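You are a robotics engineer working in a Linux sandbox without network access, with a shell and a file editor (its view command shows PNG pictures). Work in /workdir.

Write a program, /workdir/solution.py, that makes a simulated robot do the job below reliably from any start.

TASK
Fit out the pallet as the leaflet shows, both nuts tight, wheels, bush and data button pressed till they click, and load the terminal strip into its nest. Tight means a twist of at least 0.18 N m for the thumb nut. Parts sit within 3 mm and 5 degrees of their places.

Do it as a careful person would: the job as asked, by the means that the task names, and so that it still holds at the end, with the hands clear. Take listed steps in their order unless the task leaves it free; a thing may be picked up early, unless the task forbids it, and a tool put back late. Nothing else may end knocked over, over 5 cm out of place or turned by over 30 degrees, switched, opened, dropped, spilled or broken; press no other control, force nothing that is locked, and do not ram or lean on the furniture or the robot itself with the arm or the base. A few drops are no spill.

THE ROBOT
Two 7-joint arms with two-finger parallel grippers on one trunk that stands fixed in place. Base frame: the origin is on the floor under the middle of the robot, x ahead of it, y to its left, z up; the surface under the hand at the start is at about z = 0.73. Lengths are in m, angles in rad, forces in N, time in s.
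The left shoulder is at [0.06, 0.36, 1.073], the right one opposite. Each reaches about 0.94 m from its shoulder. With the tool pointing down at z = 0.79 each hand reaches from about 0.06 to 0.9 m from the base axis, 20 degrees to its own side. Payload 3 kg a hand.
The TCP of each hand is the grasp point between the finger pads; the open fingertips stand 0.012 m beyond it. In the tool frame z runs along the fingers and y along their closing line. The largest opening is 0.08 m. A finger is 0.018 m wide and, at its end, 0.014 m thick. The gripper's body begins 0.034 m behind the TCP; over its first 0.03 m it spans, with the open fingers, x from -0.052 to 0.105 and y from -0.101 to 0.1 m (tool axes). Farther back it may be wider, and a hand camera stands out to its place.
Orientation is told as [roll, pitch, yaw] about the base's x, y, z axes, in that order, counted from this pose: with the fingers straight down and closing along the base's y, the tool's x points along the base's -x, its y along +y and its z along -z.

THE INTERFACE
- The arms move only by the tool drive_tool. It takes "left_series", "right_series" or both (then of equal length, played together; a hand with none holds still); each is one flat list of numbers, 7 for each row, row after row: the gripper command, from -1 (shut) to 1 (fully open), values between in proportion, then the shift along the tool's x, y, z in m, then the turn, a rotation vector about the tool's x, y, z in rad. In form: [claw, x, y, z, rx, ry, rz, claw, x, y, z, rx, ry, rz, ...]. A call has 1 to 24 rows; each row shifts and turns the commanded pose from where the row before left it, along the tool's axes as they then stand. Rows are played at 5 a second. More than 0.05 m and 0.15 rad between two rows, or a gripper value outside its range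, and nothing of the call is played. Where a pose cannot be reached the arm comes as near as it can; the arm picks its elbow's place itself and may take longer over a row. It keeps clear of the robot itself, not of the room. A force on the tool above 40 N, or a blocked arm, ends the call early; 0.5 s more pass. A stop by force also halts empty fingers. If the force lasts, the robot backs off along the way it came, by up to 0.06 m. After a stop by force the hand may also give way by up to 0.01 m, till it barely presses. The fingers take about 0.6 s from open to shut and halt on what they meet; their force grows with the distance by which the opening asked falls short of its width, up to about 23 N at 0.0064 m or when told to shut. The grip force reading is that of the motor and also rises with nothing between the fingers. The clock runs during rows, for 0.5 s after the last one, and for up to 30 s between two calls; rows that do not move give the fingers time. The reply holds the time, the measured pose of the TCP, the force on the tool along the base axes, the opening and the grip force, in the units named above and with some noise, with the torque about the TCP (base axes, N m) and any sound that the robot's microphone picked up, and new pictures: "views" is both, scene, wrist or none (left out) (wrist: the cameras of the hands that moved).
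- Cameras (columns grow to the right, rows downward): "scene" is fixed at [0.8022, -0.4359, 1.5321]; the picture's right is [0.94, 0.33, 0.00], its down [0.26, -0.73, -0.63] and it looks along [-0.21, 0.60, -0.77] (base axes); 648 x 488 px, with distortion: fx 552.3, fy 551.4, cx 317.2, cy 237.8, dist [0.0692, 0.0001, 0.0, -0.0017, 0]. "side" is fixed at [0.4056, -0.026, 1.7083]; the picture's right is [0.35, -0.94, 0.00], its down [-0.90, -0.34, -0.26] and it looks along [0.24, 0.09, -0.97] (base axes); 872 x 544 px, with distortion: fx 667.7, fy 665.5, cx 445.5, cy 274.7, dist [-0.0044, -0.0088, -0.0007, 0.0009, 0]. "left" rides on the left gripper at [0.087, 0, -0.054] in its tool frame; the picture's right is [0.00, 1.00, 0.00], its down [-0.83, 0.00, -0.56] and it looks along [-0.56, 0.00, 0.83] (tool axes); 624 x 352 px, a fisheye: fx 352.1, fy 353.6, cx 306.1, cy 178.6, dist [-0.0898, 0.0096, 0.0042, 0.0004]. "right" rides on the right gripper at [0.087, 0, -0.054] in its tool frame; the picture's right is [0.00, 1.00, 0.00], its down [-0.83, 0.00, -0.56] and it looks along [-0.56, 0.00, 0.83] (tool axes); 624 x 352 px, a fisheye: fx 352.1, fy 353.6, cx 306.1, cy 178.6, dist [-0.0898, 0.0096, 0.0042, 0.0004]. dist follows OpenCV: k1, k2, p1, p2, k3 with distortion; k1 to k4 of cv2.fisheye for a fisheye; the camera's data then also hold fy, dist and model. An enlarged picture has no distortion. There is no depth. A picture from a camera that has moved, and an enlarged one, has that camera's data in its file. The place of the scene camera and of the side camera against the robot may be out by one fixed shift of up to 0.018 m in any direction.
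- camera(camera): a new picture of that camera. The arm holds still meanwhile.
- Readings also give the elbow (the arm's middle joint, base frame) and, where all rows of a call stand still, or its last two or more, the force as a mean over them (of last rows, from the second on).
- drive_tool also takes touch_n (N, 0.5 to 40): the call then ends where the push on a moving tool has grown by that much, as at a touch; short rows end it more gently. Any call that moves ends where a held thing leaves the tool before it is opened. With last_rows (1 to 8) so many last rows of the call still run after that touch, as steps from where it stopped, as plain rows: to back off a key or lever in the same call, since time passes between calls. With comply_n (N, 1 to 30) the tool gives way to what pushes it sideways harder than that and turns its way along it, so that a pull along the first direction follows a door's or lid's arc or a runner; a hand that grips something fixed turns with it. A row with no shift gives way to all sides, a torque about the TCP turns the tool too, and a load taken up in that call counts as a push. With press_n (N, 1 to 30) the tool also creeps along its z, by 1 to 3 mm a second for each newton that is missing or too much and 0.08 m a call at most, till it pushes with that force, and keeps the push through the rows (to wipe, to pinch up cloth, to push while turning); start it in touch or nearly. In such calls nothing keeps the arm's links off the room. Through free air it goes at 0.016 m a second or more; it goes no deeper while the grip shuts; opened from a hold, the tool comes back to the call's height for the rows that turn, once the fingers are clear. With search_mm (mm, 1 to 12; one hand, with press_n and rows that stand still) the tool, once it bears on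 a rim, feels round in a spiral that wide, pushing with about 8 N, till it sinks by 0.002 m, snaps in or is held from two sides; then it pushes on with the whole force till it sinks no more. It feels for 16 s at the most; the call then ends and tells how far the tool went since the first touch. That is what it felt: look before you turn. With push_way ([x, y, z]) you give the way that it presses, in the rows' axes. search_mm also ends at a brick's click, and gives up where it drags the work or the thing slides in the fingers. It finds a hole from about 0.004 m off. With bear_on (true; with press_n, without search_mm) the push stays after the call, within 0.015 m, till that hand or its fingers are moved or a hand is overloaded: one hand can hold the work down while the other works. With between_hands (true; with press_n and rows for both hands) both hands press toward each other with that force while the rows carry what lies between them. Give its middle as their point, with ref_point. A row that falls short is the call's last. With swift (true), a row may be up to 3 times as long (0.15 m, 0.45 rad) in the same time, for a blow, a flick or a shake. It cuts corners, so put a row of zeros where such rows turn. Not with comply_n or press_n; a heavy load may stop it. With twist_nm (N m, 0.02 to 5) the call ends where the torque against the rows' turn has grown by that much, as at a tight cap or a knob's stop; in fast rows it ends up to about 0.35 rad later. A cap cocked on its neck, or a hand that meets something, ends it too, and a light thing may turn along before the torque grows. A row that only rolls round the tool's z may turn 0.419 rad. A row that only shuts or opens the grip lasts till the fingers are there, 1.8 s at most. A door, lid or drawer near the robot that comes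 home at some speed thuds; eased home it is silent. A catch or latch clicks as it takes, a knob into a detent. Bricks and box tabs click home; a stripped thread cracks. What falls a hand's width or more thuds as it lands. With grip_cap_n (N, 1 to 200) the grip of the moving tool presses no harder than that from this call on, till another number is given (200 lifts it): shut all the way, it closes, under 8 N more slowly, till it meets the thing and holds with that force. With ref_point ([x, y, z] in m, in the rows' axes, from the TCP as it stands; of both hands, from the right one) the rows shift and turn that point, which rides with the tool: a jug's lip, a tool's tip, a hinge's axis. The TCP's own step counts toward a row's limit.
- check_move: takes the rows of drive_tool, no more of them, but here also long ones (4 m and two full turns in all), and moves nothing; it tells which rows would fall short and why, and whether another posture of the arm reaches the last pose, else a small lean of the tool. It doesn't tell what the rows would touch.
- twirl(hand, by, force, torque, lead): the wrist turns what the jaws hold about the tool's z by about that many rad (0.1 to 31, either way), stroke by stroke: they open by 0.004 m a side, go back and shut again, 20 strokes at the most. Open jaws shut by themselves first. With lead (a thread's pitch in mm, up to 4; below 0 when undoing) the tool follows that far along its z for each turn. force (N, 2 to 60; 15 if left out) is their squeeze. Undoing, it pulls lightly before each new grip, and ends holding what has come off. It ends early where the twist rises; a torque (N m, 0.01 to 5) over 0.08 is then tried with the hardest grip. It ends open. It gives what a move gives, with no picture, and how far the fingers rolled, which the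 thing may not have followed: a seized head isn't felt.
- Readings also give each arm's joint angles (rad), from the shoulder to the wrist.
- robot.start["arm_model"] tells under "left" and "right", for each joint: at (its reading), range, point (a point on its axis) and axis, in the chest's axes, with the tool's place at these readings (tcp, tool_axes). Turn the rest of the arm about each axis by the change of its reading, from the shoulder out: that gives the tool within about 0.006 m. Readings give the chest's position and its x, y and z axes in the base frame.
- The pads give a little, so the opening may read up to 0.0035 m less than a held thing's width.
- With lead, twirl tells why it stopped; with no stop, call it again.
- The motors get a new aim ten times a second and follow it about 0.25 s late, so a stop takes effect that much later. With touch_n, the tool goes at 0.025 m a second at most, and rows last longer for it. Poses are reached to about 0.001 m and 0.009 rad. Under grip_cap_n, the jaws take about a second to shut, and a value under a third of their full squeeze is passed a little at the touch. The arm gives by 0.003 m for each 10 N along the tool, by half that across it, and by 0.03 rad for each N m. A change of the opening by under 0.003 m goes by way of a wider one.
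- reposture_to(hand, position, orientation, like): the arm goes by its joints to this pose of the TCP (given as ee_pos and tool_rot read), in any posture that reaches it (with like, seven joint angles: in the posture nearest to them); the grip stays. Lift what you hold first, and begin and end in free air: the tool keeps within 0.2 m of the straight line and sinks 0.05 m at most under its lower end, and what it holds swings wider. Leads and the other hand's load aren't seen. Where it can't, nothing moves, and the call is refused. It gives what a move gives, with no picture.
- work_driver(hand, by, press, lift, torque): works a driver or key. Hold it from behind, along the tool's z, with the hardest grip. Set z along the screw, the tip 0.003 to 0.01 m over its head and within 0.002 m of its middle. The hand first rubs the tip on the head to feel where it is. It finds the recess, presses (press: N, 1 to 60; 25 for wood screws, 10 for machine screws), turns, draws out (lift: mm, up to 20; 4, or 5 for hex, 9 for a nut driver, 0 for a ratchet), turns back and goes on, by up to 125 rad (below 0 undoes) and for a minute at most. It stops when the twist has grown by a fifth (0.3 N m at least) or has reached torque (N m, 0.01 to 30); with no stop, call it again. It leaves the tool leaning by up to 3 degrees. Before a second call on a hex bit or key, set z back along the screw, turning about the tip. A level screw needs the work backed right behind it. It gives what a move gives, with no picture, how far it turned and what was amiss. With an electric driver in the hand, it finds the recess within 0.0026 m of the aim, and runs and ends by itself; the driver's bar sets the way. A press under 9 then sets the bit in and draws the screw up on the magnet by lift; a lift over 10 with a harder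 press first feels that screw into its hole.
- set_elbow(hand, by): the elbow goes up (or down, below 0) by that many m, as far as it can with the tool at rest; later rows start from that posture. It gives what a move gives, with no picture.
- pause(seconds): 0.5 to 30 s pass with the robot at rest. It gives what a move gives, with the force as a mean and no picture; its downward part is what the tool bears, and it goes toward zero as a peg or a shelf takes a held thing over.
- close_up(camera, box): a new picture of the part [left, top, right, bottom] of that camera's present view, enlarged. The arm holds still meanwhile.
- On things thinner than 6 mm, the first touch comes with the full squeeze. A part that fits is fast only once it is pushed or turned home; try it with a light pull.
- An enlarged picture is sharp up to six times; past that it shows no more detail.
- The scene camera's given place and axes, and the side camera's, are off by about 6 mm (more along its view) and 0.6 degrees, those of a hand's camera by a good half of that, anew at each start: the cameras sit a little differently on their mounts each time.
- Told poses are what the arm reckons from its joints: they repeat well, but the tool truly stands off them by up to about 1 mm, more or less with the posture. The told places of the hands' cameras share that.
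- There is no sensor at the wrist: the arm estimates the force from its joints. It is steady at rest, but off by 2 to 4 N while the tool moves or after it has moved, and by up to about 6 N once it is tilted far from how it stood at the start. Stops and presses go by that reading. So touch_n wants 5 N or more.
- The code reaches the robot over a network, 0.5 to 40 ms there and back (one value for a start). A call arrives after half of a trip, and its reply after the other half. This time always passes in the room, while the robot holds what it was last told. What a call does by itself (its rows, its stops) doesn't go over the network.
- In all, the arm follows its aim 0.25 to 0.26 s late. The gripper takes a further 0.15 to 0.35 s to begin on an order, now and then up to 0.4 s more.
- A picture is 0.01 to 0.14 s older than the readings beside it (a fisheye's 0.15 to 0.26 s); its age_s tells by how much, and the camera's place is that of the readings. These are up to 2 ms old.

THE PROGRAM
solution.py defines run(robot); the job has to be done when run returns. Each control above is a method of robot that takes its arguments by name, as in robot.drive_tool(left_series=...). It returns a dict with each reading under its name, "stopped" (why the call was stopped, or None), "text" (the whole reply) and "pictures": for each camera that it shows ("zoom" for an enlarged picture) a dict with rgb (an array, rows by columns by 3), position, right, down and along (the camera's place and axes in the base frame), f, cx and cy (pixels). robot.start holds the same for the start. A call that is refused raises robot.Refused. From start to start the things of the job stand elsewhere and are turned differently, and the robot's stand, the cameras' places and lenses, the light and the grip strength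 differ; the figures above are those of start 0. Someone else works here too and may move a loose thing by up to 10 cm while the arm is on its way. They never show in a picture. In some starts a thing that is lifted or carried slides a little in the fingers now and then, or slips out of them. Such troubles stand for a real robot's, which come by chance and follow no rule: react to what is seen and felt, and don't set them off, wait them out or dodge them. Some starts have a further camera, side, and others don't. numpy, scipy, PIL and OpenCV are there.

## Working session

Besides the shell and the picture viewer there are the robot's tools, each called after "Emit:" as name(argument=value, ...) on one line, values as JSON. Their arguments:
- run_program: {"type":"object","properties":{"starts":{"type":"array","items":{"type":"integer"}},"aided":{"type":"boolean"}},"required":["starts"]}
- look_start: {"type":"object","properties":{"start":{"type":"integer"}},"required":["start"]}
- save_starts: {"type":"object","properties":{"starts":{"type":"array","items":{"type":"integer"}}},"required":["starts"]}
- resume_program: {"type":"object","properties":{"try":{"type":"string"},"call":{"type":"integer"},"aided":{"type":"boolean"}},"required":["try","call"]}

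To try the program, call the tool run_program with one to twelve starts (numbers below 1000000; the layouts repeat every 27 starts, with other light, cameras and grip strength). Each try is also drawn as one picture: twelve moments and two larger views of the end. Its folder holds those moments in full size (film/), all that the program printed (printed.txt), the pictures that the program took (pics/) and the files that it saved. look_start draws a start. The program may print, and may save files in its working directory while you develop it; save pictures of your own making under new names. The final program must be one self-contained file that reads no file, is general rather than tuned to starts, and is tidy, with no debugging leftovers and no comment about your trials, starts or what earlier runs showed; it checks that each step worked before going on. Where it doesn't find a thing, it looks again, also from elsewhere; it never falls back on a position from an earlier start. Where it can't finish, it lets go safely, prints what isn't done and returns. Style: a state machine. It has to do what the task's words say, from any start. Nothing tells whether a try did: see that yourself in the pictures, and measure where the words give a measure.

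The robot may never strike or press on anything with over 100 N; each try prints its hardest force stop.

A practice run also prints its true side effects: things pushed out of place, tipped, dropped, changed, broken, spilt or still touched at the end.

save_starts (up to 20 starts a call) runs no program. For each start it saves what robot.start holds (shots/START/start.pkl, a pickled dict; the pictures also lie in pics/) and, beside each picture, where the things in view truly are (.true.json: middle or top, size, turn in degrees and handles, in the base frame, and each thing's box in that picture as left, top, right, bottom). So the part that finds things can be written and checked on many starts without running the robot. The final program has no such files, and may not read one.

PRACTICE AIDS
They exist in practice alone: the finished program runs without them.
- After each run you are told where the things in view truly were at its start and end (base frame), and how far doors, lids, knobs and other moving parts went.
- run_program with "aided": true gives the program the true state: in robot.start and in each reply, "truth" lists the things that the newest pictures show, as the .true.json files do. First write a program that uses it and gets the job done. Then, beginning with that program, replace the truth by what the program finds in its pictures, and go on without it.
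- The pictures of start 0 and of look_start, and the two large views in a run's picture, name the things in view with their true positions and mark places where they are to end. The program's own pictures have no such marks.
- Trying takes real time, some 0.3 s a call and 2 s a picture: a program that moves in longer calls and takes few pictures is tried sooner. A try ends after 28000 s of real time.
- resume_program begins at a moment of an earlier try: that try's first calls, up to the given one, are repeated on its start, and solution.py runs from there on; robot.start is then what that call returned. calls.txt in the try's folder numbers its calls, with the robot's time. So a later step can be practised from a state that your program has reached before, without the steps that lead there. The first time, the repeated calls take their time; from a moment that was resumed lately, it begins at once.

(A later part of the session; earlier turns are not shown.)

```bash
cd /workdir && cat src/g_planning.py
```

```text
# ---------------------------------------------------------------- planning grips and ways

PAD_POINT, PAD_TIP, PAD_HALF = 6, 12.5, 9  # mm: the point of the pad that takes a part, its end, its half width
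PICK_PLAYS, RELEASE_PLAY = (5, 2), 2.5     # mm between each open finger and the part
PRESS_OPENING = 10                         # mm: leaves room for a post between the fingertips
LEAST_SPARE_REACH = 0.012
ROLL_MARGIN = 0.45
RELAY_COST = 5


# The hand's body, the box on its back, the camera with its bracket, and the last link, in the tool frame.
HAND_SKIN = np.vstack([box_skin((-20, -101, -90), (20, 101, -34), 14), box_skin((-52, -42, -95), (-24, 42, -42), 14),
                       box_skin((20, -15, -95), (75, 15, -66), 15), box_skin((70, -24, -72), (98, 24, -49), 14),
                       box_skin((80, -24, -100), (112, 24, -74), 16), box_skin((-40, -40, -230), (40, 40, -100), 40)])
WRIST_SKIN = 0.07 * unit(np.array([p for p in itertools.product((-1, 0, 1), repeat=3) if any(p)], float))


@cache
def finger_skin(width, play):
    """The room that the fingers take between holding that width and standing off it by play."""
    one = np.vstack([box_skin((-half, width / 2, near), (half, width / 2 + play + thickness, far), 4 if far > 10 else 7)
                     for near, far, thickness, half in FINGER_SECTIONS])
    return np.vstack([one, one * [1, -1, 1]])


def carried(poses, points):
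    """The points of the tool frame for each of many poses."""
    return points @ poses[:, :3, :3].transpose(0, 2, 1) + poses[:, None, :3, 3]


def pose_costs(arm, poses, terrain, fingers):
    """How awkward each tool pose is; infinite if it is out of reach or would hit something."""
    slant = np.abs(poses[:, 2, 1])
    costs = np.where((slant < 0.5) & (poses[:, 2, 2] < -0.45), 5 * slant, np.inf)
    left = np.flatnonzero(np.isfinite(costs))
    spare, roll, wrist = arm.posture(poses[left])
    low, high = arm.roll_range
    possible = (spare > LEAST_SPARE_REACH) & (roll > low + ROLL_MARGIN) & (roll < high - ROLL_MARGIN)
    costs[left] += np.where(possible, 60 * np.maximum(0.035 - spare, 0) + 0.25 * np.abs(roll), np.inf)
    left, wrist = left[possible], wrist[possible]
    body = np.minimum(terrain.gap(carried(poses[left], HAND_SKIN), 7), terrain.gap(wrist[:, None] + WRIST_SKIN, 7))
    costs[left] += np.where(body < 3 * MM, np.inf, np.maximum(1.5 - body / 0.01, 0))
    left = np.flatnonzero(np.isfinite(costs))
    points = carried(poses[left], fingers)
    for margin, penalty in ((1, np.inf), (3, 2), (6, 0.7)):
        costs[left] += np.where(terrain.gap(points, margin) < 0.4 * MM, penalty, 0)
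    return costs


def crowding(points, terrain):
    """How short of room a part would be with its points at each of many places; 100 or more off the bare board."""
    near = sum(penalty * (terrain.under(points, margin).max(-1) > BOARD_TOP + MM) for margin, penalty in ((8, 100), (18, 2), (30, 1)))
    return near + 100 * (terrain.under(points, -8).min(-1) < BOARD_TOP - MM)


def touching(point):
    """Tool poses that put the fingertips on a point from above, and a cost for each."""
    yaws, leans = np.array(list(itertools.product(range(0, 360, 15), (0, -12, 12, -24, 24)))).T
    tips = [pose((-np.sign(lean) * PAD_HALF * MM, 0, -PAD_TIP * MM)) for lean in leans]
    return np.array([pose(point, tool_rotation(yaw * DEG, lean * DEG)) for yaw, lean in zip(yaws, leans)]) @ tips, np.abs(leans) / 12


@dataclass
class Grip:
    """The tool's pose in a part's frame, and the width in mm that it then holds."""
    tool: np.ndarray
    width: float
    cost: float = 0.0
    onset: np.ndarray = None  # the tool's pose as it shuts, if that tips the part
    firm: bool = True         # good enough to fit the part with


def pad_depth(lean):
    """How far in mm the lowest corner of a leaning finger lies under its pad's point."""
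    return (PAD_TIP - PAD_POINT) * math.cos(lean) + PAD_HALF * abs(math.sin(lean))


def grip_pose(point, yaw, lean):
    """The tool's pose that has its pad's point at that point, given in mm."""
    rotation = tool_rotation(yaw, lean)
    return pose((np.array(point) - PAD_POINT * rotation[:, 2]) * MM, rotation)


def plain_grips(kind):
    """Grips across a part. Those that lean far serve where it lies on its side."""
    leans = {sign * lean for lean in (0, 10, 20, 30, 35, 40, 45, 50, 55, 60, 70, 80, 90) for sign in (-1, 1)}
    shifts = {NEST: (0, -20, 20, -40, 40), STRIP: (0, -12, 12)}.get(kind, (0,))
    sides = [(yaw, kind.width) for yaw in ((90, -90) if kind.spins == 1 else (90,))] + [(0, 26)] * (kind is FLAG)
    for (yaw, width), lean, shift, lift in itertools.product(sides, sorted(leans), shifts, (0, 2.5)):
        if abs(lean) > 30 and (kind is NEST or shift):
            continue
        toward_hand = unit(square_to(-tool_rotation(yaw * DEG, lean * DEG)[:, 2], UP))
        when_lying = max(0, pad_depth((90 - abs(lean)) * DEG) + 1.3 - kind.width / 2) if abs(lean) >= 30 else 0
        for offset in {0, when_lying}:
            point = offset * toward_hand + [0, shift, kind.floor + 2 + pad_depth(lean * DEG) + lift]
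            cost = abs(lean) / 12 + abs(shift) / 25 + lift / 2 + offset / 2 + 3 * (width != kind.width)
            yield Grip(grip_pose(point, yaw * DEG, lean * DEG), width, cost)


def reaching_grips(kind):
    """Grips that get at the strip or the nest where no plain one does: tipped over, or by a wall of the pocket."""
    if kind is STRIP:
        choices = [(0, 30, 0.5, tip) for tip in (-12, 12)]
    else:
        choices = [(x, width, 3, tip * np.sign(x)) for x, width in ((-25.25, 5.5), (18.25, 19.5)) for tip in (0, 6, 11)]
    for (x, width, floor, tip), yaw, shift, lean in itertools.product(choices, (90, -90), (0, -22, 22), (0, -15, 15)):
        if kind is STRIP or not lean:
            tool = grip_pose((x, shift, floor + pad_depth(lean * DEG)), yaw * DEG, lean * DEG)
            pivot = pose(np.array([x - np.sign(tip) * width / 2 * (kind is NEST), 0, floor]) * MM)
            onset = pivot @ pose(rotation=about_y(tip * DEG)) @ inverse(pivot) @ tool
            yield Grip(tool, width, 4 + abs(tip) / 5 + abs(shift) / 22 + abs(lean) / 12, onset, firm=False)


def lengthwise_grips(kind):
    """Grips from end to end of a round part that lies on its side."""
    heights = kind.shape.skin[:, 2] / MM
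    least = max(0, pad_depth(0) + 1.3 - kind.width / 2)
    for side, rise in itertools.product((-1, 1), {least, max(least, 4)}):
        point = np.array([rise, 0, (heights.max() + heights.min()) / 2])
        tool = pose(point * MM, about_y(90 * DEG)) @ grip_pose((0, 0, 0), side * 90 * DEG, 0)
        yield Grip(tool, np.ptp(heights), 5 + (rise - least) / 2, firm=False)


def overturned_grips(kind):
    """Grips for a part that has fallen badly: upside down, askew or on edge."""
    heights = kind.shape.skin[:, 2] / MM
    if not kind.reversible and kind is not NEST:
        upside_down = pose((0, 0, (heights.max() + kind.floor) * MM), about_y(math.pi))
        yield from (Grip(upside_down @ grip.tool, grip.width, grip.cost + 1, firm=False) for grip in plain_grips(kind))
    if kind.spins == ROUND:
        for lean, (along, back) in itertools.product(range(0, 360, 15), ((0, 0), (0, 4), (-5, 2), (5, 2))):
            tool = grip_pose((0, 0, 0), 90 * DEG, lean * DEG) @ pose(np.array([along, 0, -back]) * MM)
            yield Grip(tool, kind.width, 8 + (abs(along) + back) / 3, firm=False)
    else:
        leans = range(-30, 31, 15) if kind is NEST else range(-50, 51, 5)
        for side, yaw, lean in itertools.product((-90, 90), (-90, 90), leans):
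            tool = grip_pose((0, 0, kind.width / 2 - 9), yaw * DEG, lean * DEG)
            yield Grip(pose(rotation=about_y(side * DEG)) @ tool, np.ptp(heights), 6 + abs(lean) / 12, firm=False)


@cache
def grips_of(kind):
    """The ways to hold a part, the plainest first."""
    grips = list(plain_grips(kind))
    if kind is not FLAG:
        grips += [*(lengthwise_grips if kind.spins == ROUND else reaching_grips)(kind), *overturned_grips(kind)]
    return sorted(grips, key=lambda grip: grip.cost)


def spun(kind, poses):
    """Each of the poses in all the turns that leave the part looking the same."""
    spins = np.array([pose(rotation=about_z(2 * math.pi * index / kind.spins)) for index in range(kind.spins)])
    return (np.array(poses)[:, None] @ spins).reshape(-1, 4, 4)


def alike(kind, a, b):
    """Whether two poses of a part would do equally well or badly."""
    if kind.spins != ROUND:
        return turn_between(spun(kind, [a]), b).min() < 0.1
    return angle_between(a[:3, 2], b[:3, 2]) < 0.1 and (distance(a, b) < 0.05 or a[2, 2] < 0.5)


def turn_between(poses, other):
    return np.arccos(np.clip(((poses[:, :3, :3] * other[:3, :3]).sum((1, 2)) - 1) / 2, -1, 1))


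@dataclass
class Move:
    """One arm takes a part with a grip and brings it to a target: its seat or a free spot."""
    arm: Arm
    part: Part
    grip: Grip
    pick: np.ndarray
    target: np.ndarray
    cost: float
    play: float
    seat: Seat = None


@dataclass
class Drag:
    """One arm bears on a part with its shut fingertips, from that pose, and shifts them sideways."""
    arm: Arm
    part: Part
    start: np.ndarray
    shift: np.ndarray
    cost: float
    seat = None


class Planner:
    """Chooses arms, grips and places. The more doubt, the more it strays from its first choice."""

    def __init__(self, arms, bench):
        self.arms, self.bench = arms, bench
        self.doubt = 0.0
        self.failed = []  # tool poses that could not be got to
        self.play = PICK_PLAYS[0]
        self.chance = np.random.default_rng(0)

    def best(self, arm, poses, terrain, fingers, turned_from, extra=0.0):
        """The cost and the index of the best of some tool poses."""
        costs = pose_costs(arm, poses, terrain, fingers) + extra + 0.5 * turn_between(poses, turned_from)
        costs += self.doubt * self.chance.random(len(costs))
        for failed in self.failed:
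            costs += 8 * ((np.linalg.norm(poses[:, :3, 3] - failed[:3, 3], axis=1) < 0.012) & (turn_between(poses, failed) < 0.35))
        return costs.min(), costs.argmin()

    def allows(self, arm, tool, width):
        """Whether the arm can let go of something that wide at that pose."""
        return np.isfinite(pose_costs(arm, tool[None], self.bench.terrain(), finger_skin(width, RELEASE_PLAY))[0])

    def placing(self, arm, kind, grip, terrain, targets, turned_from):
        """The cost of bringing a held part to the best of the (pose, cost) targets, and that pose."""
        poses = spun(kind, [where for where, _ in targets])
        cost, index = self.best(arm, poses @ grip.tool, terrain, finger_skin(grip.width, RELEASE_PLAY), turned_from,
                                np.repeat([cost for _, cost in targets], kind.spins))
        return cost, poses[index]

    def moving(self, part, targets, terrain, seat=None):
        """The best way to take the part to one of the targets in one grip, or None."""
        ends = [part.pose, part.pose @ END_OVER_END][:1 + part.kind.reversible]
        best, poses = None, spun(part.kind, ends)
        for grip, arm in itertools.product(grips_of(part.kind), self.arms):
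            if not targets or (best and grip.cost >= best.cost):
                break
            picks = poses @ (grip.tool if grip.onset is None else grip.onset)
            if seat and not grip.firm or picks[:, 2, 2].min() > -0.45:
                continue
            cost, index = self.best(arm, picks, terrain, finger_skin(grip.width, self.play), arm.aim)
            cost += grip.cost + 0.6 * (distance(arm.aim, arm.home) < 0.02)
            if cost < (best.cost if best else np.inf):
                more, target = self.placing(arm, part.kind, grip, terrain, targets, picks[index])
                if cost + more < (best.cost if best else np.inf):
                    best = Move(arm, part, grip, picks[index], target, cost + more, self.play, seat)
        return best

    def fitting(self, part, seat, terrain):
        return self.moving(part, [(seat.on(self.bench.pallet), 0)], terrain, seat)

    def free_spots(self, part, rotations, keep_clear=()):
        """Poses at which the part could stand on the board with room round it, each with a cost."""
        bench, spots = self.bench, []
        terrain = bench.terrain(part, keep_clear)
        grid = apply(bench.board, np.array(list(itertools.product(range(-105, 106, 21), range(-280, 281, 28), [0]))) * MM)
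        far = np.max([np.linalg.norm((grid - arm.shoulder)[:, :2], axis=1) for arm in self.arms], 0)
        for rotation in rotations:
            skin = part.kind.shape.skin @ rotation.T
            costs = crowding(grid[:, None] + skin, terrain) + 8 * np.maximum(far - 0.72, 0)
            costs += np.linalg.norm(grid - part.pose[:3, 3], axis=1)
            spots += [(pose(grid[index] - skin[:, 2].min() * UP, rotation), costs[index])
                      for index in np.argsort(costs)[:30] if costs[index] < 100]
        return spots

    def upright_spots(self, part, keep_clear=()):
        if part.kind in (DOWEL, FLAG):
            return self.empty_holders(part)
        yaws = (0,) if part.kind.spins == ROUND else np.arange(0, 360 / part.kind.spins, 45)
        return self.free_spots(part, [about_z(yaw * DEG) for yaw in yaws], keep_clear)

    def empty_holders(self, part):
        taken = [other.pose for other in self.bench.loose if other is not part]
        return [(where, 0) for kind, where in self.bench.holders()
                if kind is part.kind and all(distance(where, other) > 0.012 for other in taken)
                ] + [(part.pose, -1)] * self.bench.in_holder(part)

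    def stopovers(self, part, keep_clear):
        """Lists of targets for a part that cannot go to its seat at once, the most helpful list first."""
        yield self.upright_spots(part, keep_clear)
        turns = [about_z(yaw * DEG) for yaw in range(0, 360, 30)]
        if part.kind.rights_itself and part.tilt > 30 * DEG:
            tilt = about_x(part.kind.rights_itself * DEG)
            yield [(where, cost + 2) for where, cost in self.free_spots(part, [t @ tilt for t in turns], keep_clear)[::3]]
        if part.tilt > 40 * DEG and part.kind is not NEST:
            on_side = about_y(90 * DEG) if part.kind is FLAG else about_x(90 * DEG)
            yield [(where, cost + 5) for where, cost in self.free_spots(part, [t @ on_side for t in turns], keep_clear)[::3]]

    def relaying(self, part, seat, terrain, keep_clear=(), twice=False):
        """A move to a free spot from which the part gets on to the seat, if there is one, at once or by another; or None."""
        for spots in self.stopovers(part, keep_clear):
            for _ in range(8):
                move = self.moving(part, spots, terrain)
                if not move:
                    break
                there = Part(part.kind, levelled(move.target))
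                onward = seat and (self.relaying if twice else self.fitting)(there, seat, terrain)
                if onward or not seat:
                    move.cost += RELAY_COST + (onward.cost if onward else 0)
                    return move
                spots = [(where, cost) for where, cost in spots if not alike(part.kind, where, move.target)]
        return None

    def fetching(self, part, seat, keep_clear=()):
        """The first move of the best way to get the part into the seat or, with no seat, out of the way."""
        terrain = self.bench.terrain(part)
        for twice, self.play in itertools.product((False, True), PICK_PLAYS):
            moves = [seat and self.fitting(part, seat, terrain)]
            if not moves[0] or moves[0].cost > RELAY_COST + 3:
                moves.append(self.relaying(part, seat, terrain, keep_clear, twice))
            if any(moves):
                return min(filter(None, moves), key=lambda move: move.cost)
        return None

    def freeing(self, part):
        """For a part that has no way to its seat: a move to a place with more room, else a drag, else None."""
        terrain, level = self.bench.terrain(part), levelled(part.pose)
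        if crowding(apply(part.pose, part.kind.shape.skin), terrain) > 1:
            spots = self.free_spots(part, [about_z(yaw * DEG) @ level[:3, :3] for yaw in range(0, 360, 45)])
            for self.play in PICK_PLAYS:
                if move := self.moving(part, spots[::2], terrain):
                    return move
        elif abs(level[2, 2]) > 0.5:
            return None
        return min(self.drags(part, terrain), key=lambda drag: drag.cost, default=None)

    def drags(self, part, terrain):
        """Ways to slide a part off what it leans on, or to topple one that stands on edge onto its foot."""
        kind, points = part.kind, apply(part.pose, part.kind.shape.cloud)
        own, middle, sunk = Terrain(placed([part])), points.mean(0), min(terrain.gap(points, -1), 0)
        for heading, length in itertools.product(range(0, 360, 15), (0.025, 0.045, 0.065)):
            way = about_z(heading * DEG)[:, 0]
            path = points + np.outer(np.arange(length, 0, -4 * MM), way)[:, None]
            overturns = abs(part.pose[2, 2]) < 0.5 and not kind.reversible and way @ part.pose[:3, 2] > -0.7
            off_table = apply(inverse(self.bench.board), path[0].mean(0))[0] < (20 - TABLE_AHEAD) * MM
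            if terrain.gap(path, -1).min() < sunk - 2 * MM or off_table or overturns and kind.large:
                continue
            covered = [terrain.under(path[0], margin) > BOARD_TOP + MM for margin in (0, 3, 8, 18)]
            cost = 30 * length + 5 * overturns + 20 * covered[0].mean() + 2 * np.any(covered, 1).sum()
            spot = middle + way * 0.6 * ((points - middle) @ way).max() * (not is_level(part.pose, 15))
            spot[2] = points[np.linalg.norm((points - spot)[:, :2], axis=1) < 10 * MM, 2].max(initial=0)
            starts, extra = touching(spot)
            extra[own.gap(carried(starts, HAND_SKIN), 5) < 3 * MM] = np.inf
            for arm in self.arms:
                at_end = pose_costs(arm, pose(length * way) @ starts, terrain, finger_skin(0, 0))
                more, index = self.best(arm, starts, terrain, finger_skin(0, 0), arm.aim, 3 * extra + at_end)
                if np.isfinite(more):
                    yield Drag(arm, part, starts[index], length * way, cost + more / 3)

    def pairing(self, parts, seats):
        """Pairs of part and seat that make the least work in all: first a part in the way, then the easiest."""
        costs, self.play = np.zeros((len(parts), len(seats))), PICK_PLAYS[0]
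        for row, part in enumerate(parts if costs.size > 1 else []):
            terrain = self.bench.terrain(part)
            moves = (self.fitting(part, seat, terrain) for seat in seats)
            costs[row] = [min(move.cost if move else np.inf, RELAY_COST + 6) for move in moves]
        pairs = sorted(zip(*linear_sum_assignment(costs)), key=lambda pair: costs[pair] - 50 * self.bench.on_pallet(parts[pair[0]]))
        return [(parts[row], seats[column]) for row, column in pairs]

    def pressing(self, seat):
        """The arm and the tool's pose that put the fingertips on top of the part in a seat."""
        top = raised(seat.on(self.bench.pallet), seat.kind.shape.skin[:, 2].max())[:3, 3]
        terrain, (poses, extra) = self.bench.terrain(seat), touching(top)
        (cost, index), arm = min(((self.best(arm, poses, terrain, finger_skin(PRESS_OPENING, 0), arm.aim, extra), arm)
                                  for arm in self.arms), key=lambda choice: choice[0])
        if not np.isfinite(cost):
            raise Mishap(f"no finger gets at the top of the {seat.kind.name}")
        return arm, poses[index]

    def viewpoint(self, arm, point, reach, turn_by):
        """A pose from which the arm's camera sees the point, as near to that distance and turn as may be."""
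        choices = list(itertools.product((1, 1.15, 1.3), (1, 0.7, 0.4, 0), (0, 10, 20, 30)))
        poses = np.array([arm.looking_at(point, reach * farther, tool_rotation(arm.bearing(point) + turn_by * share, lean * DEG))
                          for farther, share, lean in choices])
        extra = np.array([5 * farther - 4 * share + lean / 20 for farther, share, lean in choices])
        costs = pose_costs(arm, poses, self.bench.terrain(), finger_skin(80, 0)) + extra
        return poses[costs.argmin()] if np.isfinite(costs.min()) else None

    def pallet_pull(self, spare):
        """How far the pallet has to come nearer for all its seats to be reached with that much to spare."""
        def reached(seat, pallet):
            point, lean = seat.on(pallet)[:3, 3], {NUT: 0, NEST: 3, STRIP: 3}.get(seat.kind, 18) * DEG
            return any(arm.posture(pose(point, tool_rotation(arm.bearing(point), share * lean))[None])[0] > spare
                       for arm in self.arms for share in (0, 1))

        pulls = np.arange(0, 0.1, 0.005)
        return next((pull for pull in pulls if all(reached(seat, shifted(self.bench.pallet, [-pull, 0, 0]))
                                                   for seat in self.bench.seats)), pulls[-1])

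    def post_grip(self, arm):
        """A grip on the pallet's front post on the arm's own side that leaves room for the other hand."""
        pallet, (x, y) = self.bench.pallet, POSTS[2]
        choices = list(itertools.product(range(60, 121, 15), (0, 10, 20, 30)))
        poses = np.array([pallet @ grip_pose((x, y * arm.side, 4.5 + pad_depth(lean * DEG)), -arm.side * yaw * DEG, lean * DEG)
                          for yaw, lean in choices])
        own_side = (arm.side * carried(inverse(pallet) @ poses, HAND_SKIN)[..., 1]).min(1) > 0.012
        terrain = Terrain([thing for thing in self.bench.things() if thing[0] is not PALLET])
        extra = np.where(own_side, [abs(yaw - 90) / 20 + lean / 30 for yaw, lean in choices], np.inf)
        cost, index = self.best(arm, poses, terrain, finger_skin(8, 8), arm.aim, extra)
        return poses[index] if np.isfinite(cost) else None


def route(arm, goal, terrain, load=None):
    """Waypoints to the goal that lift the hand and its load, given as points in the tool frame, over all things."""
    fine = arm.way(goal, np.linspace(0, 1, 9))
    swept = sum(np.linalg.norm(difference(a, b)[3:]) for a, b in zip(fine, fine[1:]))
    count = max(1, math.ceil(max(distance(arm.aim, goal) / (0.85 * LONGEST_SHIFT), swept / (0.95 * LONGEST_TURN))))
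    fine = arm.way(goal, np.linspace(0, 1, 3 * count + 1))
    points = np.vstack([HAND_SKIN, finger_skin(round(arm.opening / MM / 4) * 4, 10), *([] if load is None else [load])])
    heights = fine[:, 2, 3] + np.maximum(0.012 - terrain.gap(carried(fine, points), 7), 0)
    heights = np.minimum(np.maximum.accumulate(heights), np.maximum.accumulate(heights[::-1])[::-1])
    lifts = [(heights - fine[:, 2, 3])[max(index - 2, 0):index + 3].max() for index in range(0, len(fine), 3)]
    waypoints = [raised(waypoint, lift) for waypoint, lift in zip(fine[::3], lifts)]
    return waypoints[int(lifts[0] < MM):] + [goal] * int(lifts[-1] > 0)
```

```bash
cd /workdir && cat src/d_arm.py src/e_bench.py
```

```text
# ---------------------------------------------------------------- the arms

class Mishap(Exception):
    """A step did not work out; the state machine takes stock and goes on from there."""


WRIST_BEHIND, WRIST_ASIDE = 0.207, 0.088
UPPER_ARM, FOREARM = 0.327, 0.393
LONGEST_SHIFT, LONGEST_TURN, LONGEST_ROLL, MOST_ROWS = 0.045, 0.14, 0.4, 24
GIVE_PER_NEWTON, FULL_SQUEEZE = 0.3 * MM, 200
STAGE = 7                             # waypoints in one call
ELBOW_RADIUS, ELBOW_PLAY = 0.12, 0.025  # the elbow's housing, and the room to leave beside it
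ELBOW_STRAY = 0.05                    # how far the elbow may be to one side of its highest place
SWIVEL_STEP, MOST_SWIVEL_STEPS = 0.2, 12


class Chain:
    """An arm's joints, which follow the tool by moving as little as they can."""

    def __init__(self, model, chest):
        self.points, self.axes = np.array(model["point"]) + chest, unit(np.array(model["axis"]))
        self.zero, self.limits = np.array(model["at"]), np.array(model["range"])
        self.tool = pose(model["tcp"] + chest, Rotation.from_matrix(np.transpose(model["tool_axes"])).as_matrix())

    def at(self, joints):
        """The tool's pose, the Jacobian, and the places of shoulder, elbow and wrist."""
        moved, points, axes = np.eye(4), np.zeros((7, 3)), np.zeros((7, 3))
        for index, (point, axis, angle) in enumerate(zip(self.points, self.axes, joints - self.zero)):
            points[index], axes[index] = apply(moved, point), moved[:3, :3] @ axis
            moved = moved @ pose(point, turn(axis * angle)) @ pose(-point)
        tool = moved @ self.tool
        return tool, np.c_[np.cross(axes, tool[:3, 3] - points), axes].T, points[[0, 3, 4]]

    def toward(self, joints, goal):
        for share in (1 / 3, 1 / 2, 1, 1):
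            tool, jacobian, _ = self.at(joints)
            damped = jacobian @ jacobian.T + 1e-5 * np.eye(6)
            joints = joints + share * jacobian.T @ np.linalg.solve(damped, difference(goal, tool))
        return joints

    def elbow_along(self, joints, waypoints):
        """The elbow's y at the start and at each waypoint, and how far it has strayed aside at the end."""
        places = np.array([self.at(each)[2] for each in itertools.accumulate(waypoints, self.toward, initial=joints)])
        shoulder, elbow, wrist = places[-1]
        return places[:, 1, 1], abs((elbow - shoulder) @ unit(np.cross(UP, wrist - shoulder)))

    def swivels(self, joints, sense):
        """Postures, one small step after the other, that leave the tool where it is."""
        tool, jacobian, _ = self.at(joints)
        way = sense * np.linalg.svd(jacobian)[2][-1]
        for _ in range(MOST_SWIVEL_STEPS):
            free = np.linalg.svd(self.at(joints)[1])[2][-1]
            way = free * np.sign(free @ way)
            joints = self.toward(joints + SWIVEL_STEP * way, tool)
            if np.any((joints < self.limits[:, 0] + 0.25) | (joints > self.limits[:, 1] - 0.25)):
                return
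            yield joints


class Arm:
    """One arm: where it stands, where it was told to go, what it reaches, and its camera."""

    def __init__(self, robot, hand, readings):
        self.robot, self.hand, self.readings = robot, hand, readings
        self.side = 1 if hand == "left" else -1
        self.chain = Chain(robot.start["arm_model"][hand], np.array(robot.start["chest position"]))
        self.shoulder, self.roll_range = self.chain.points[0], self.chain.limits[6]
        self.aim = self.pose
        self.claw = 1.0
        self.camera = View(robot.start["pictures"][hand])
        self.mount = inverse(self.pose) @ self.camera.told
        self.correction = np.eye(4)
        self.home = pose((0.42, 0.4 * self.side, 1.03), TOOL_DOWN)

    @property
    def pose(self):
        rotation = Rotation.from_euler("xyz", self.readings[self.hand + "_tool_rot"]).as_matrix()
        return pose(self.readings[self.hand + "_ee_pos"], rotation @ TOOL_DOWN)

    @property
    def opening(self):
        return self.readings[self.hand + "_opening"]

    @property
    def force(self):
        return np.array(self.readings[self.hand + "_wrist_force"])

    @property
    def joints(self):
        return np.array(self.readings[self.hand + "_joint angles"])

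    @property
    def downward(self):
        """The way down, in the tool's axes."""
        return (-self.aim[2, :3]).tolist()

    def posture(self, poses):
        """For tool poses, with the elbow up: the reach to spare, the last joint's angle and the wrist's place."""
        axis = poses[:, :3, 2]
        flange, elbow = poses[:, :3, 3] - WRIST_BEHIND * axis, self.shoulder
        for _ in range(3):
            aside = unit(square_to(elbow - flange, axis))
            wrist = flange + WRIST_ASIDE * aside
            span = np.linalg.norm(wrist - self.shoulder, axis=1, keepdims=True)
            along = np.minimum((UPPER_ARM ** 2 - FOREARM ** 2 + span ** 2) / (2 * span), UPPER_ARM)
            outward = (wrist - self.shoulder) / span
            elbow = self.shoulder + along * outward + np.sqrt(UPPER_ARM ** 2 - along ** 2) * unit(square_to(UP, outward))
        inward = unit(square_to(self.shoulder - flange, UP))
        bent = ((unit(wrist - elbow) * axis).sum(1) < math.cos(20 * DEG)) & ((aside * inward).sum(1) > 0.3)
        roll = self.side * np.arctan2((aside * poses[:, :3, 1]).sum(1), (aside * poses[:, :3, 0]).sum(1))
        middle = np.mean(self.roll_range)
        return np.where(bent, UPPER_ARM + FOREARM - span[:, 0], -1), middle + wrap(roll - middle), wrist

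    def bearing(self, point):
        return math.atan2(point[1] - self.shoulder[1], point[0] - self.shoulder[0])

    def way(self, goal, shares):
        """Poses on the straight way to the goal, turning the way round that the last joint allows."""
        ends = []
        for end in (self.aim, goal):
            lean = swing(-UP, end[:3, 2])
            _, (roll,), (wrist,) = self.posture(end[None])
            about = self.bearing(wrist) + self.side * roll
            yaw = about + wrap(yaw_of(lean.T @ end[:3, :3] @ TOOL_DOWN) - about)
            ends.append(np.r_[end[:3, 3], turn_vector(lean), yaw])
        steps = (ends[0] + share * (ends[1] - ends[0]) for share in shares)
        return np.array([pose(step[:3], turn(step[3:6]) @ tool_rotation(step[6])) for step in steps])

    def note(self, reply):
        """Keeps the readings of a reply and counts the clicks heard."""
        self.readings.update({key: value for key, value in reply.items() if key.startswith(HANDS)})
        self.readings["clicks"] += len(re.findall(r"heard: .*(snap|click)", reply["text"]))
        return reply

    def set_opening(self, width):
        self.claw = float(np.clip(width / 0.04 - 1, -1, 1))

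    def still(self, count):
        return [[self.claw] + [0.0] * 6] * count

    def rows_to(self, goal, step=LONGEST_SHIFT, turn_step=LONGEST_TURN):
        """Rows that take the commanded pose straight to the goal."""
        start, rows = self.aim, []
        change = difference(goal, start)
        count = max(1, math.ceil(np.linalg.norm(change[:3]) / step), math.ceil(np.linalg.norm(change[3:]) / turn_step))
        for index in range(1, count + 1):
            local = inverse(self.aim) @ nudged(start, change * index / count)
            rows += self.own_rows([np.r_[local[:3, 3], turn_vector(local[:3, :3])]])
        return rows

    def rows_back(self, start):
        """Rows that undo a roll of up to half a turn about the tool's z, and end at the start."""
        angle = wrap(yaw_of(inverse(start) @ self.aim) - math.pi / 2) + math.pi / 2
        count = math.ceil(abs(angle) / LONGEST_ROLL + 1e-6)
        rows = self.own_rows([[0, 0, 0, 0, 0, -angle / count]] * count)
        return rows + self.rows_to(start)

    def own_rows(self, steps):
        """Rows for shifts and turns along the tool's own axes."""
        steps = np.round(steps, 4)
        for step in steps:
            self.aim = self.aim @ pose(step[:3], turn(step[3:]))
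        return [[self.claw, *step] for step in steps.tolist()]

    def play(self, rows, **options):
        """Plays rows. Returns whether they were stopped as the options ask; any other stop is a mishap."""
        for first in range(0, len(rows), MOST_ROWS):
            series = [number for row in rows[first:first + MOST_ROWS] for number in row]
            reply = self.note(self.robot.drive_tool(**{self.hand + "_series": series}, **options))
            stop = reply["stopped"] or ("out of reach" if "out of reach" in reply["text"] else None)
            if stop or "press_n" in options:
                self.aim = self.pose
            if stop and not (options and re.search("asked|sank|feel|felt|search", stop)):
                raise Mishap(f"the {self.hand} arm was {stop}")
            if stop:
                return True
        return False

    def move(self, *goals, step=LONGEST_SHIFT, settle=0):
        """Moves through free air, then rests for some rows."""
        self.play([row for goal in goals for row in self.rows_to(goal, step)] + self.still(settle))
        if settle:
            error = difference(self.pose, self.aim)
            self.aim = nudged(self.aim, error * (1 if np.linalg.norm(error[:3]) > 1.5 * MM else 0.3))

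    def follow(self, waypoints, wall):
        """Goes a longer way and comes to rest; in stages, which are shorter where the elbow nears the wall's y."""
        limit = wall - ELBOW_RADIUS
        while waypoints:
            self.place_elbow(waypoints[:STAGE], limit)
            ys, _ = self.chain.elbow_along(self.joints, waypoints[:STAGE])
            safe = (ys <= ys[0]) | (ys + 0.4 * (ys - ys[0]) < limit - ELBOW_PLAY / 3)
            count = np.cumprod(safe[1:]).sum()
            if not count:
                raise Mishap(f"the {self.hand} elbow has no room by the wall")
            self.move(*waypoints[:count], settle=3 if count == len(waypoints) else 0)
            waypoints = waypoints[count:]

    def place_elbow(self, waypoints, limit):
        """Swivels the elbow if, on that way, it would come near the limit of its y or stray to one side."""
        def cost(posture, play):
            ys, stray = chain.elbow_along(posture, waypoints)
            return stray + 20 * max(ys.max() + play - limit, 0)

        chain, joints = self.chain, self.joints
        if cost(joints, ELBOW_PLAY) < ELBOW_STRAY:
            return
        bound, choices = max(limit - ELBOW_PLAY, chain.at(joints)[2][1, 1]), [[joints]]
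        for sense in (1, -1):
            steps = list(itertools.takewhile(lambda posture: chain.at(posture)[2][1, 1] < bound, chain.swivels(joints, sense)))
            choices += [[joints, *steps[:count + 1]] for count in range(len(steps))]
        goal = {"position": self.aim[:3, 3].tolist(),
                "orientation": Rotation.from_matrix(self.aim[:3, :3] @ TOOL_DOWN).as_euler("xyz").tolist()}
        for posture in min(choices, key=lambda postures: cost(postures[-1], 1.5 * ELBOW_PLAY) + 0.004 * len(postures))[1:]:
            if np.abs(posture - self.joints).max() > 2 * SWIVEL_STEP:
                break
            try:
                stop = self.note(self.robot.reposture_to(hand=self.hand, like=posture.tolist(), **goal))["stopped"]
            except self.robot.Refused:
                break
            if stop:
                self.aim = self.pose
                raise Mishap(f"the {self.hand} arm was {stop}")

    def feel_to(self, goal, force, step=0.004):
        """Moves to the goal unless something pushes back with that force first. Returns whether it did."""
        way = unit(difference(goal, self.aim)[:3])
        touched = self.play(self.rows_to(goal, step), touch_n=force)
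        if touched:
            self.aim = shifted(goal, way * (way @ difference(self.pose, goal)[:3]))
        return touched

    def push_down(self, height, force):
        """Goes straight down to bear with that force on something expected at that height."""
        depth = max(self.aim[2, 3] - height, 0) + force * GIVE_PER_NEWTON + 2 * MM
        return self.feel_to(raised(self.aim, -depth), force, step=0.003)

    def feel_for_hole(self):
        """Bears down lightly and circles till what is held sinks in."""
        self.play(self.still(2), press_n=9, search_mm=3, push_way=self.downward)

    def work_fingers(self, width):
        self.set_opening(width)
        self.play(self.still(1), grip_cap_n=FULL_SQUEEZE)

    def looking_at(self, point, reach, rotation):
        """The tool's pose, turned so, that has the point in the middle of the picture at that distance."""
        return pose(point - rotation @ apply(self.mount, [0, 0, reach]), rotation)

    def view_of(self, picture, screens=()):
        view = View(picture, self.correction)
        view.screens = [(hand_shape(self.opening), self.pose), *screens]
        return view

    def overview(self):
        return self.view_of(self.robot.camera(camera=self.hand)["pictures"][self.hand])

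    def close_up(self, point, radius, screens=()):
        """An enlarged picture of a ball round the point, with the things that may hide some of it."""
        camera = self.camera
        local = apply(inverse(self.pose @ self.mount @ self.correction), [point])
        half = np.clip(radius / np.linalg.norm(local) * camera.focal[0], 52, camera.size[1] / 2)
        middle = np.clip(pixels_of(local, camera.focal, camera.centre, camera.lens)[0], half, camera.size - half)
        box = np.r_[middle - half, middle + half].round().astype(int).tolist()
        return self.view_of(self.robot.close_up(camera=self.hand, box=box)["pictures"]["zoom"], screens)


def move_together(arms, shift, step):
    """Shifts both hands alike."""
    rows = {arm.hand + "_series": arm.rows_to(shifted(arm.aim, shift), step) + arm.still(1) for arm in arms}
    count = max(map(len, rows.values()))
    series = {key: sum(own + own[-1:] * (count - len(own)), []) for key, own in rows.items()}
    if arms[0].note(arms[0].robot.drive_tool(**series))["stopped"]:
        for arm in arms:
            arm.aim = arm.pose
        raise Mishap("the hands were stopped as they moved together")


# ---------------------------------------------------------------- what stands on the table

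TABLE_TOP = 0.73
BOARD_TOP = TABLE_TOP + BOARD_THICKNESS * MM
PLATE_TOP = BOARD_TOP + PLATE_THICKNESS * MM
PALLET, BOARD, HOLDERS = pallet_shape(), board_shape(), holders_shape()
LEAFLET, SURROUNDINGS = leaflet_shape(), surroundings_shape()
BOARD_SLAB = Shape(10).block(*BOARD_HALF, -BOARD_THICKNESS, 0)
ROUND = 24


@dataclass(frozen=True, eq=False)
class Kind:
    """A sort of part. Lengths are in mm, in its own frame, where z is up once it is fitted."""
    name: str
    shape: Shape
    colour: str
    spins: int     # how many turns about z leave it looking the same
    width: float   # along x, where it is gripped
    floor: float   # the fingers stay above this z
    seats: tuple   # its places on the pallet
    seated: float  # its origin's height over the plate there
    travel: float  # how far it slides from the first touch to there
    clicks: bool = False
    reversible: bool = False
    rights_itself: float = 0  # let go at this many degrees from upright, it surely ends upright

    @property
    def large(self):
        return self.width >= 30

    @cached_property
    def radius(self):
        return np.linalg.norm(np.vstack(self.shape.hulls()), axis=1).max()


DOWEL = Kind("dowel", dowel_shape(), "grey", ROUND, 8, -3, DOWEL_HOLES, 8.4, 9, reversible=True)
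NEST = Kind("nest", nest_shape(), "black", 1, 56, -8, ((0, 0),), 8.1, 29)
NUT = Kind("thumb nut", nut_shape(), "yellow", ROUND, 26, -6, STUDS, 32.3, 7, rights_itself=22)
WHEEL = Kind("wheel", wheel_shape(), "white", ROUND, 26, -6, POSTS, 8.7, 12, clicks=True, reversible=True, rights_itself=28)
BUTTON = Kind("data button", button_shape(), "blue", ROUND, 24, -5.5, (BUTTON_HOLE,), 6.2, 9, clicks=True, rights_itself=8)
BUSH = Kind("bush", bush_shape(), "red", ROUND, 18, -6, (BUSH_HOLE,), 6.7, 9, clicks=True, rights_itself=10)
FLAG = Kind("flag", flag_shape(), "yellow", 2, 4, 2, (FLAG_SLOT,), 8, 9, reversible=True)
STRIP = Kind("terminal strip", strip_shape(), "orange", 2, 30, -2, (POCKET,), 18.7, 6)
LEAFLET_ORDER = (DOWEL, NEST, NUT, WHEEL, BUTTON, BUSH, FLAG, STRIP)


@dataclass(eq=False)
class Part:
    kind: Kind
    pose: np.ndarray
    score: float = 1.0
    view: View = None  # the picture that it was last seen in

    @property
    def tilt(self):
        return angle_between(self.pose[:3, 2], UP)


def placed(parts):
    return [(part.kind.shape, part.pose) for part in parts]


@dataclass(eq=False)
class Seat:
    """A place on the pallet, and how far the work there has got."""
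    kind: Kind
    at: tuple
    height: float
    filled: bool = False
    done: bool = False
    efforts: int = 0  # half turns or presses given to its part

    def on(self, pallet):
        return pallet @ pose(np.array([*self.at, self.height]) * MM)

    def fill(self, clicked):
        self.filled, self.efforts = True, 0
        self.done = clicked if self.kind.clicks else self.kind is not NUT


class Terrain:
    """The height of whatever stands at each spot of the table."""
    CORNER = np.array([0.35, -0.65])
    CELLS = (850, 1450)

    def __init__(self, things):
        self.heights = np.full(self.CELLS, TABLE_TOP, np.float32)
        patches = [(apply(where, hull), 0) for shape, where in things for hull in shape.hulls()]
        patches += [(apply(where, rim), depth) for shape, where in things for rim, depth in shape.hollows]
        for corners, depth in sorted(patches, key=lambda patch: patch[0][:, 2].max() + patch[1] / 10):
            outline = cv2.convexHull(((corners[:, 1::-1] - self.CORNER[::-1]) / MM).round().astype(np.int32))
            cv2.fillConvexPoly(self.heights, outline, float(corners[:, 2].max() - depth))
        self.widened = {0: self.heights}

    def under(self, points, margin=0):
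        """The greatest height within margin mm of each point; with a margin below 0, the least."""
        if margin not in self.widened:
            spread, square = (cv2.dilate if margin > 0 else cv2.erode), round(0.41 * abs(margin))
            self.widened[margin] = spread(spread(self.heights, np.ones((2 * square + 1,) * 2, np.uint8)),
                                          cv2.getStructuringElement(cv2.MORPH_CROSS, (3, 3)),
                                          iterations=abs(margin) - square)
        cell = np.clip(((points[..., :2] - self.CORNER) / MM + 0.5).astype(int), 0, np.array(self.CELLS) - 1)
        return self.widened[margin][cell[..., 0], cell[..., 1]]

    def gap(self, points, margin=0):
        return (points[..., 2] - self.under(points, margin)).min(-1)


class Bench:
    """All that is known of the table."""

    def __init__(self):
        self.board = self.pallet = self.leaflet = None
        self.loose = []
        self.suspects = []  # parts as they were thought to lie when that led nowhere
        self.seats = [Seat(kind, at, kind.seated) for kind in LEAFLET_ORDER for at in kind.seats]

    @property
    def wall(self):
        """The y of the wall on the left; till the board is found, the wall is taken to be close by."""
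        return WALL_ASIDE * MM + (0 if self.board is None else self.board[1, 3])

    def fitted(self, without=None):
        return [Part(seat.kind, seat.on(self.pallet)) for seat in self.seats if seat.filled and seat is not without]

    def holders(self):
        """The kinds that stand in holders on the board, each with its pose there."""
        places = [(DOWEL, (*at, 18)) for at in DOWEL_HOLDERS] + [(FLAG, (*FLAG_HOLDER, 17))]
        return [(kind, self.board @ pose(np.array(place) * MM)) for kind, place in places]

    def in_holder(self, part):
        return part.tilt < 12 * DEG and any(distance(where, part.pose) < 11 * MM for _, where in self.holders())

    def on_pallet(self, part):
        points = apply(inverse(self.pallet) @ part.pose, part.kind.shape.skin)
        return (np.abs(points[:, :2]) / MM < np.add(PLATE_HALF, 10)).all(1).any()

    def fixed_things(self, without=None):
        return [(HOLDERS, self.board), (PALLET, self.pallet)] + placed(self.fitted(without))

    def near_things(self, without=None):
        """What stands on the board, less one part or seat."""
        return self.fixed_things(without) + placed(part for part in self.loose if part is not without)

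    def things(self, without=None):
        if self.board is None:
            return []
        return [(BOARD_SLAB, self.board), (LEAFLET, self.leaflet), (SURROUNDINGS, self.board)] + self.near_things(without)

    def open_seats(self, kind):
        return [seat for seat in self.seats if seat.kind is kind and not seat.filled]

    def unfinished(self):
        """A seat whose part is in but not yet fast, or None."""
        return next((seat for seat in self.seats if seat.filled and not seat.done), None)

    def parts(self, kind):
        return [part for part in self.loose if part.kind is kind]

    def missing(self, least=0.0):
        """The kinds of which fewer parts are known, with at least that score, than are still needed."""
        return [kind for kind in LEAFLET_ORDER
                if sum(part.score >= least for part in self.parts(kind)) < len(self.open_seats(kind))]

    def enter(self, part):
        """Notes a part. Of two that would stand in one place, or of too many, the less clear is dropped."""
        for other in self.suspects:
            if other.kind is part.kind and distance(other.pose, part.pose) < 8 * MM and abs(other.tilt - part.tilt) < 20 * DEG:
                part.score *= 0.54
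        kept = []
        for other in sorted([*self.loose, part], key=lambda known: -known.score):
            apart = all(distance(other.pose, known.pose) > 0.3 * (other.kind.width + known.kind.width) * MM for known in kept)
            if apart and sum(known.kind is other.kind for known in kept) < len(self.open_seats(other.kind)):
                kept.append(other)
        self.loose = kept

    def terrain(self, without=None, more=()):
        return Terrain(self.things(without) + list(more))

    def ground(self, parts):
        """What a loose part can lie on, with some of the other loose ones."""
        return Terrain([(BOARD_SLAB, self.board), (LEAFLET, self.leaflet), *self.fixed_things(), *placed(parts)])
```

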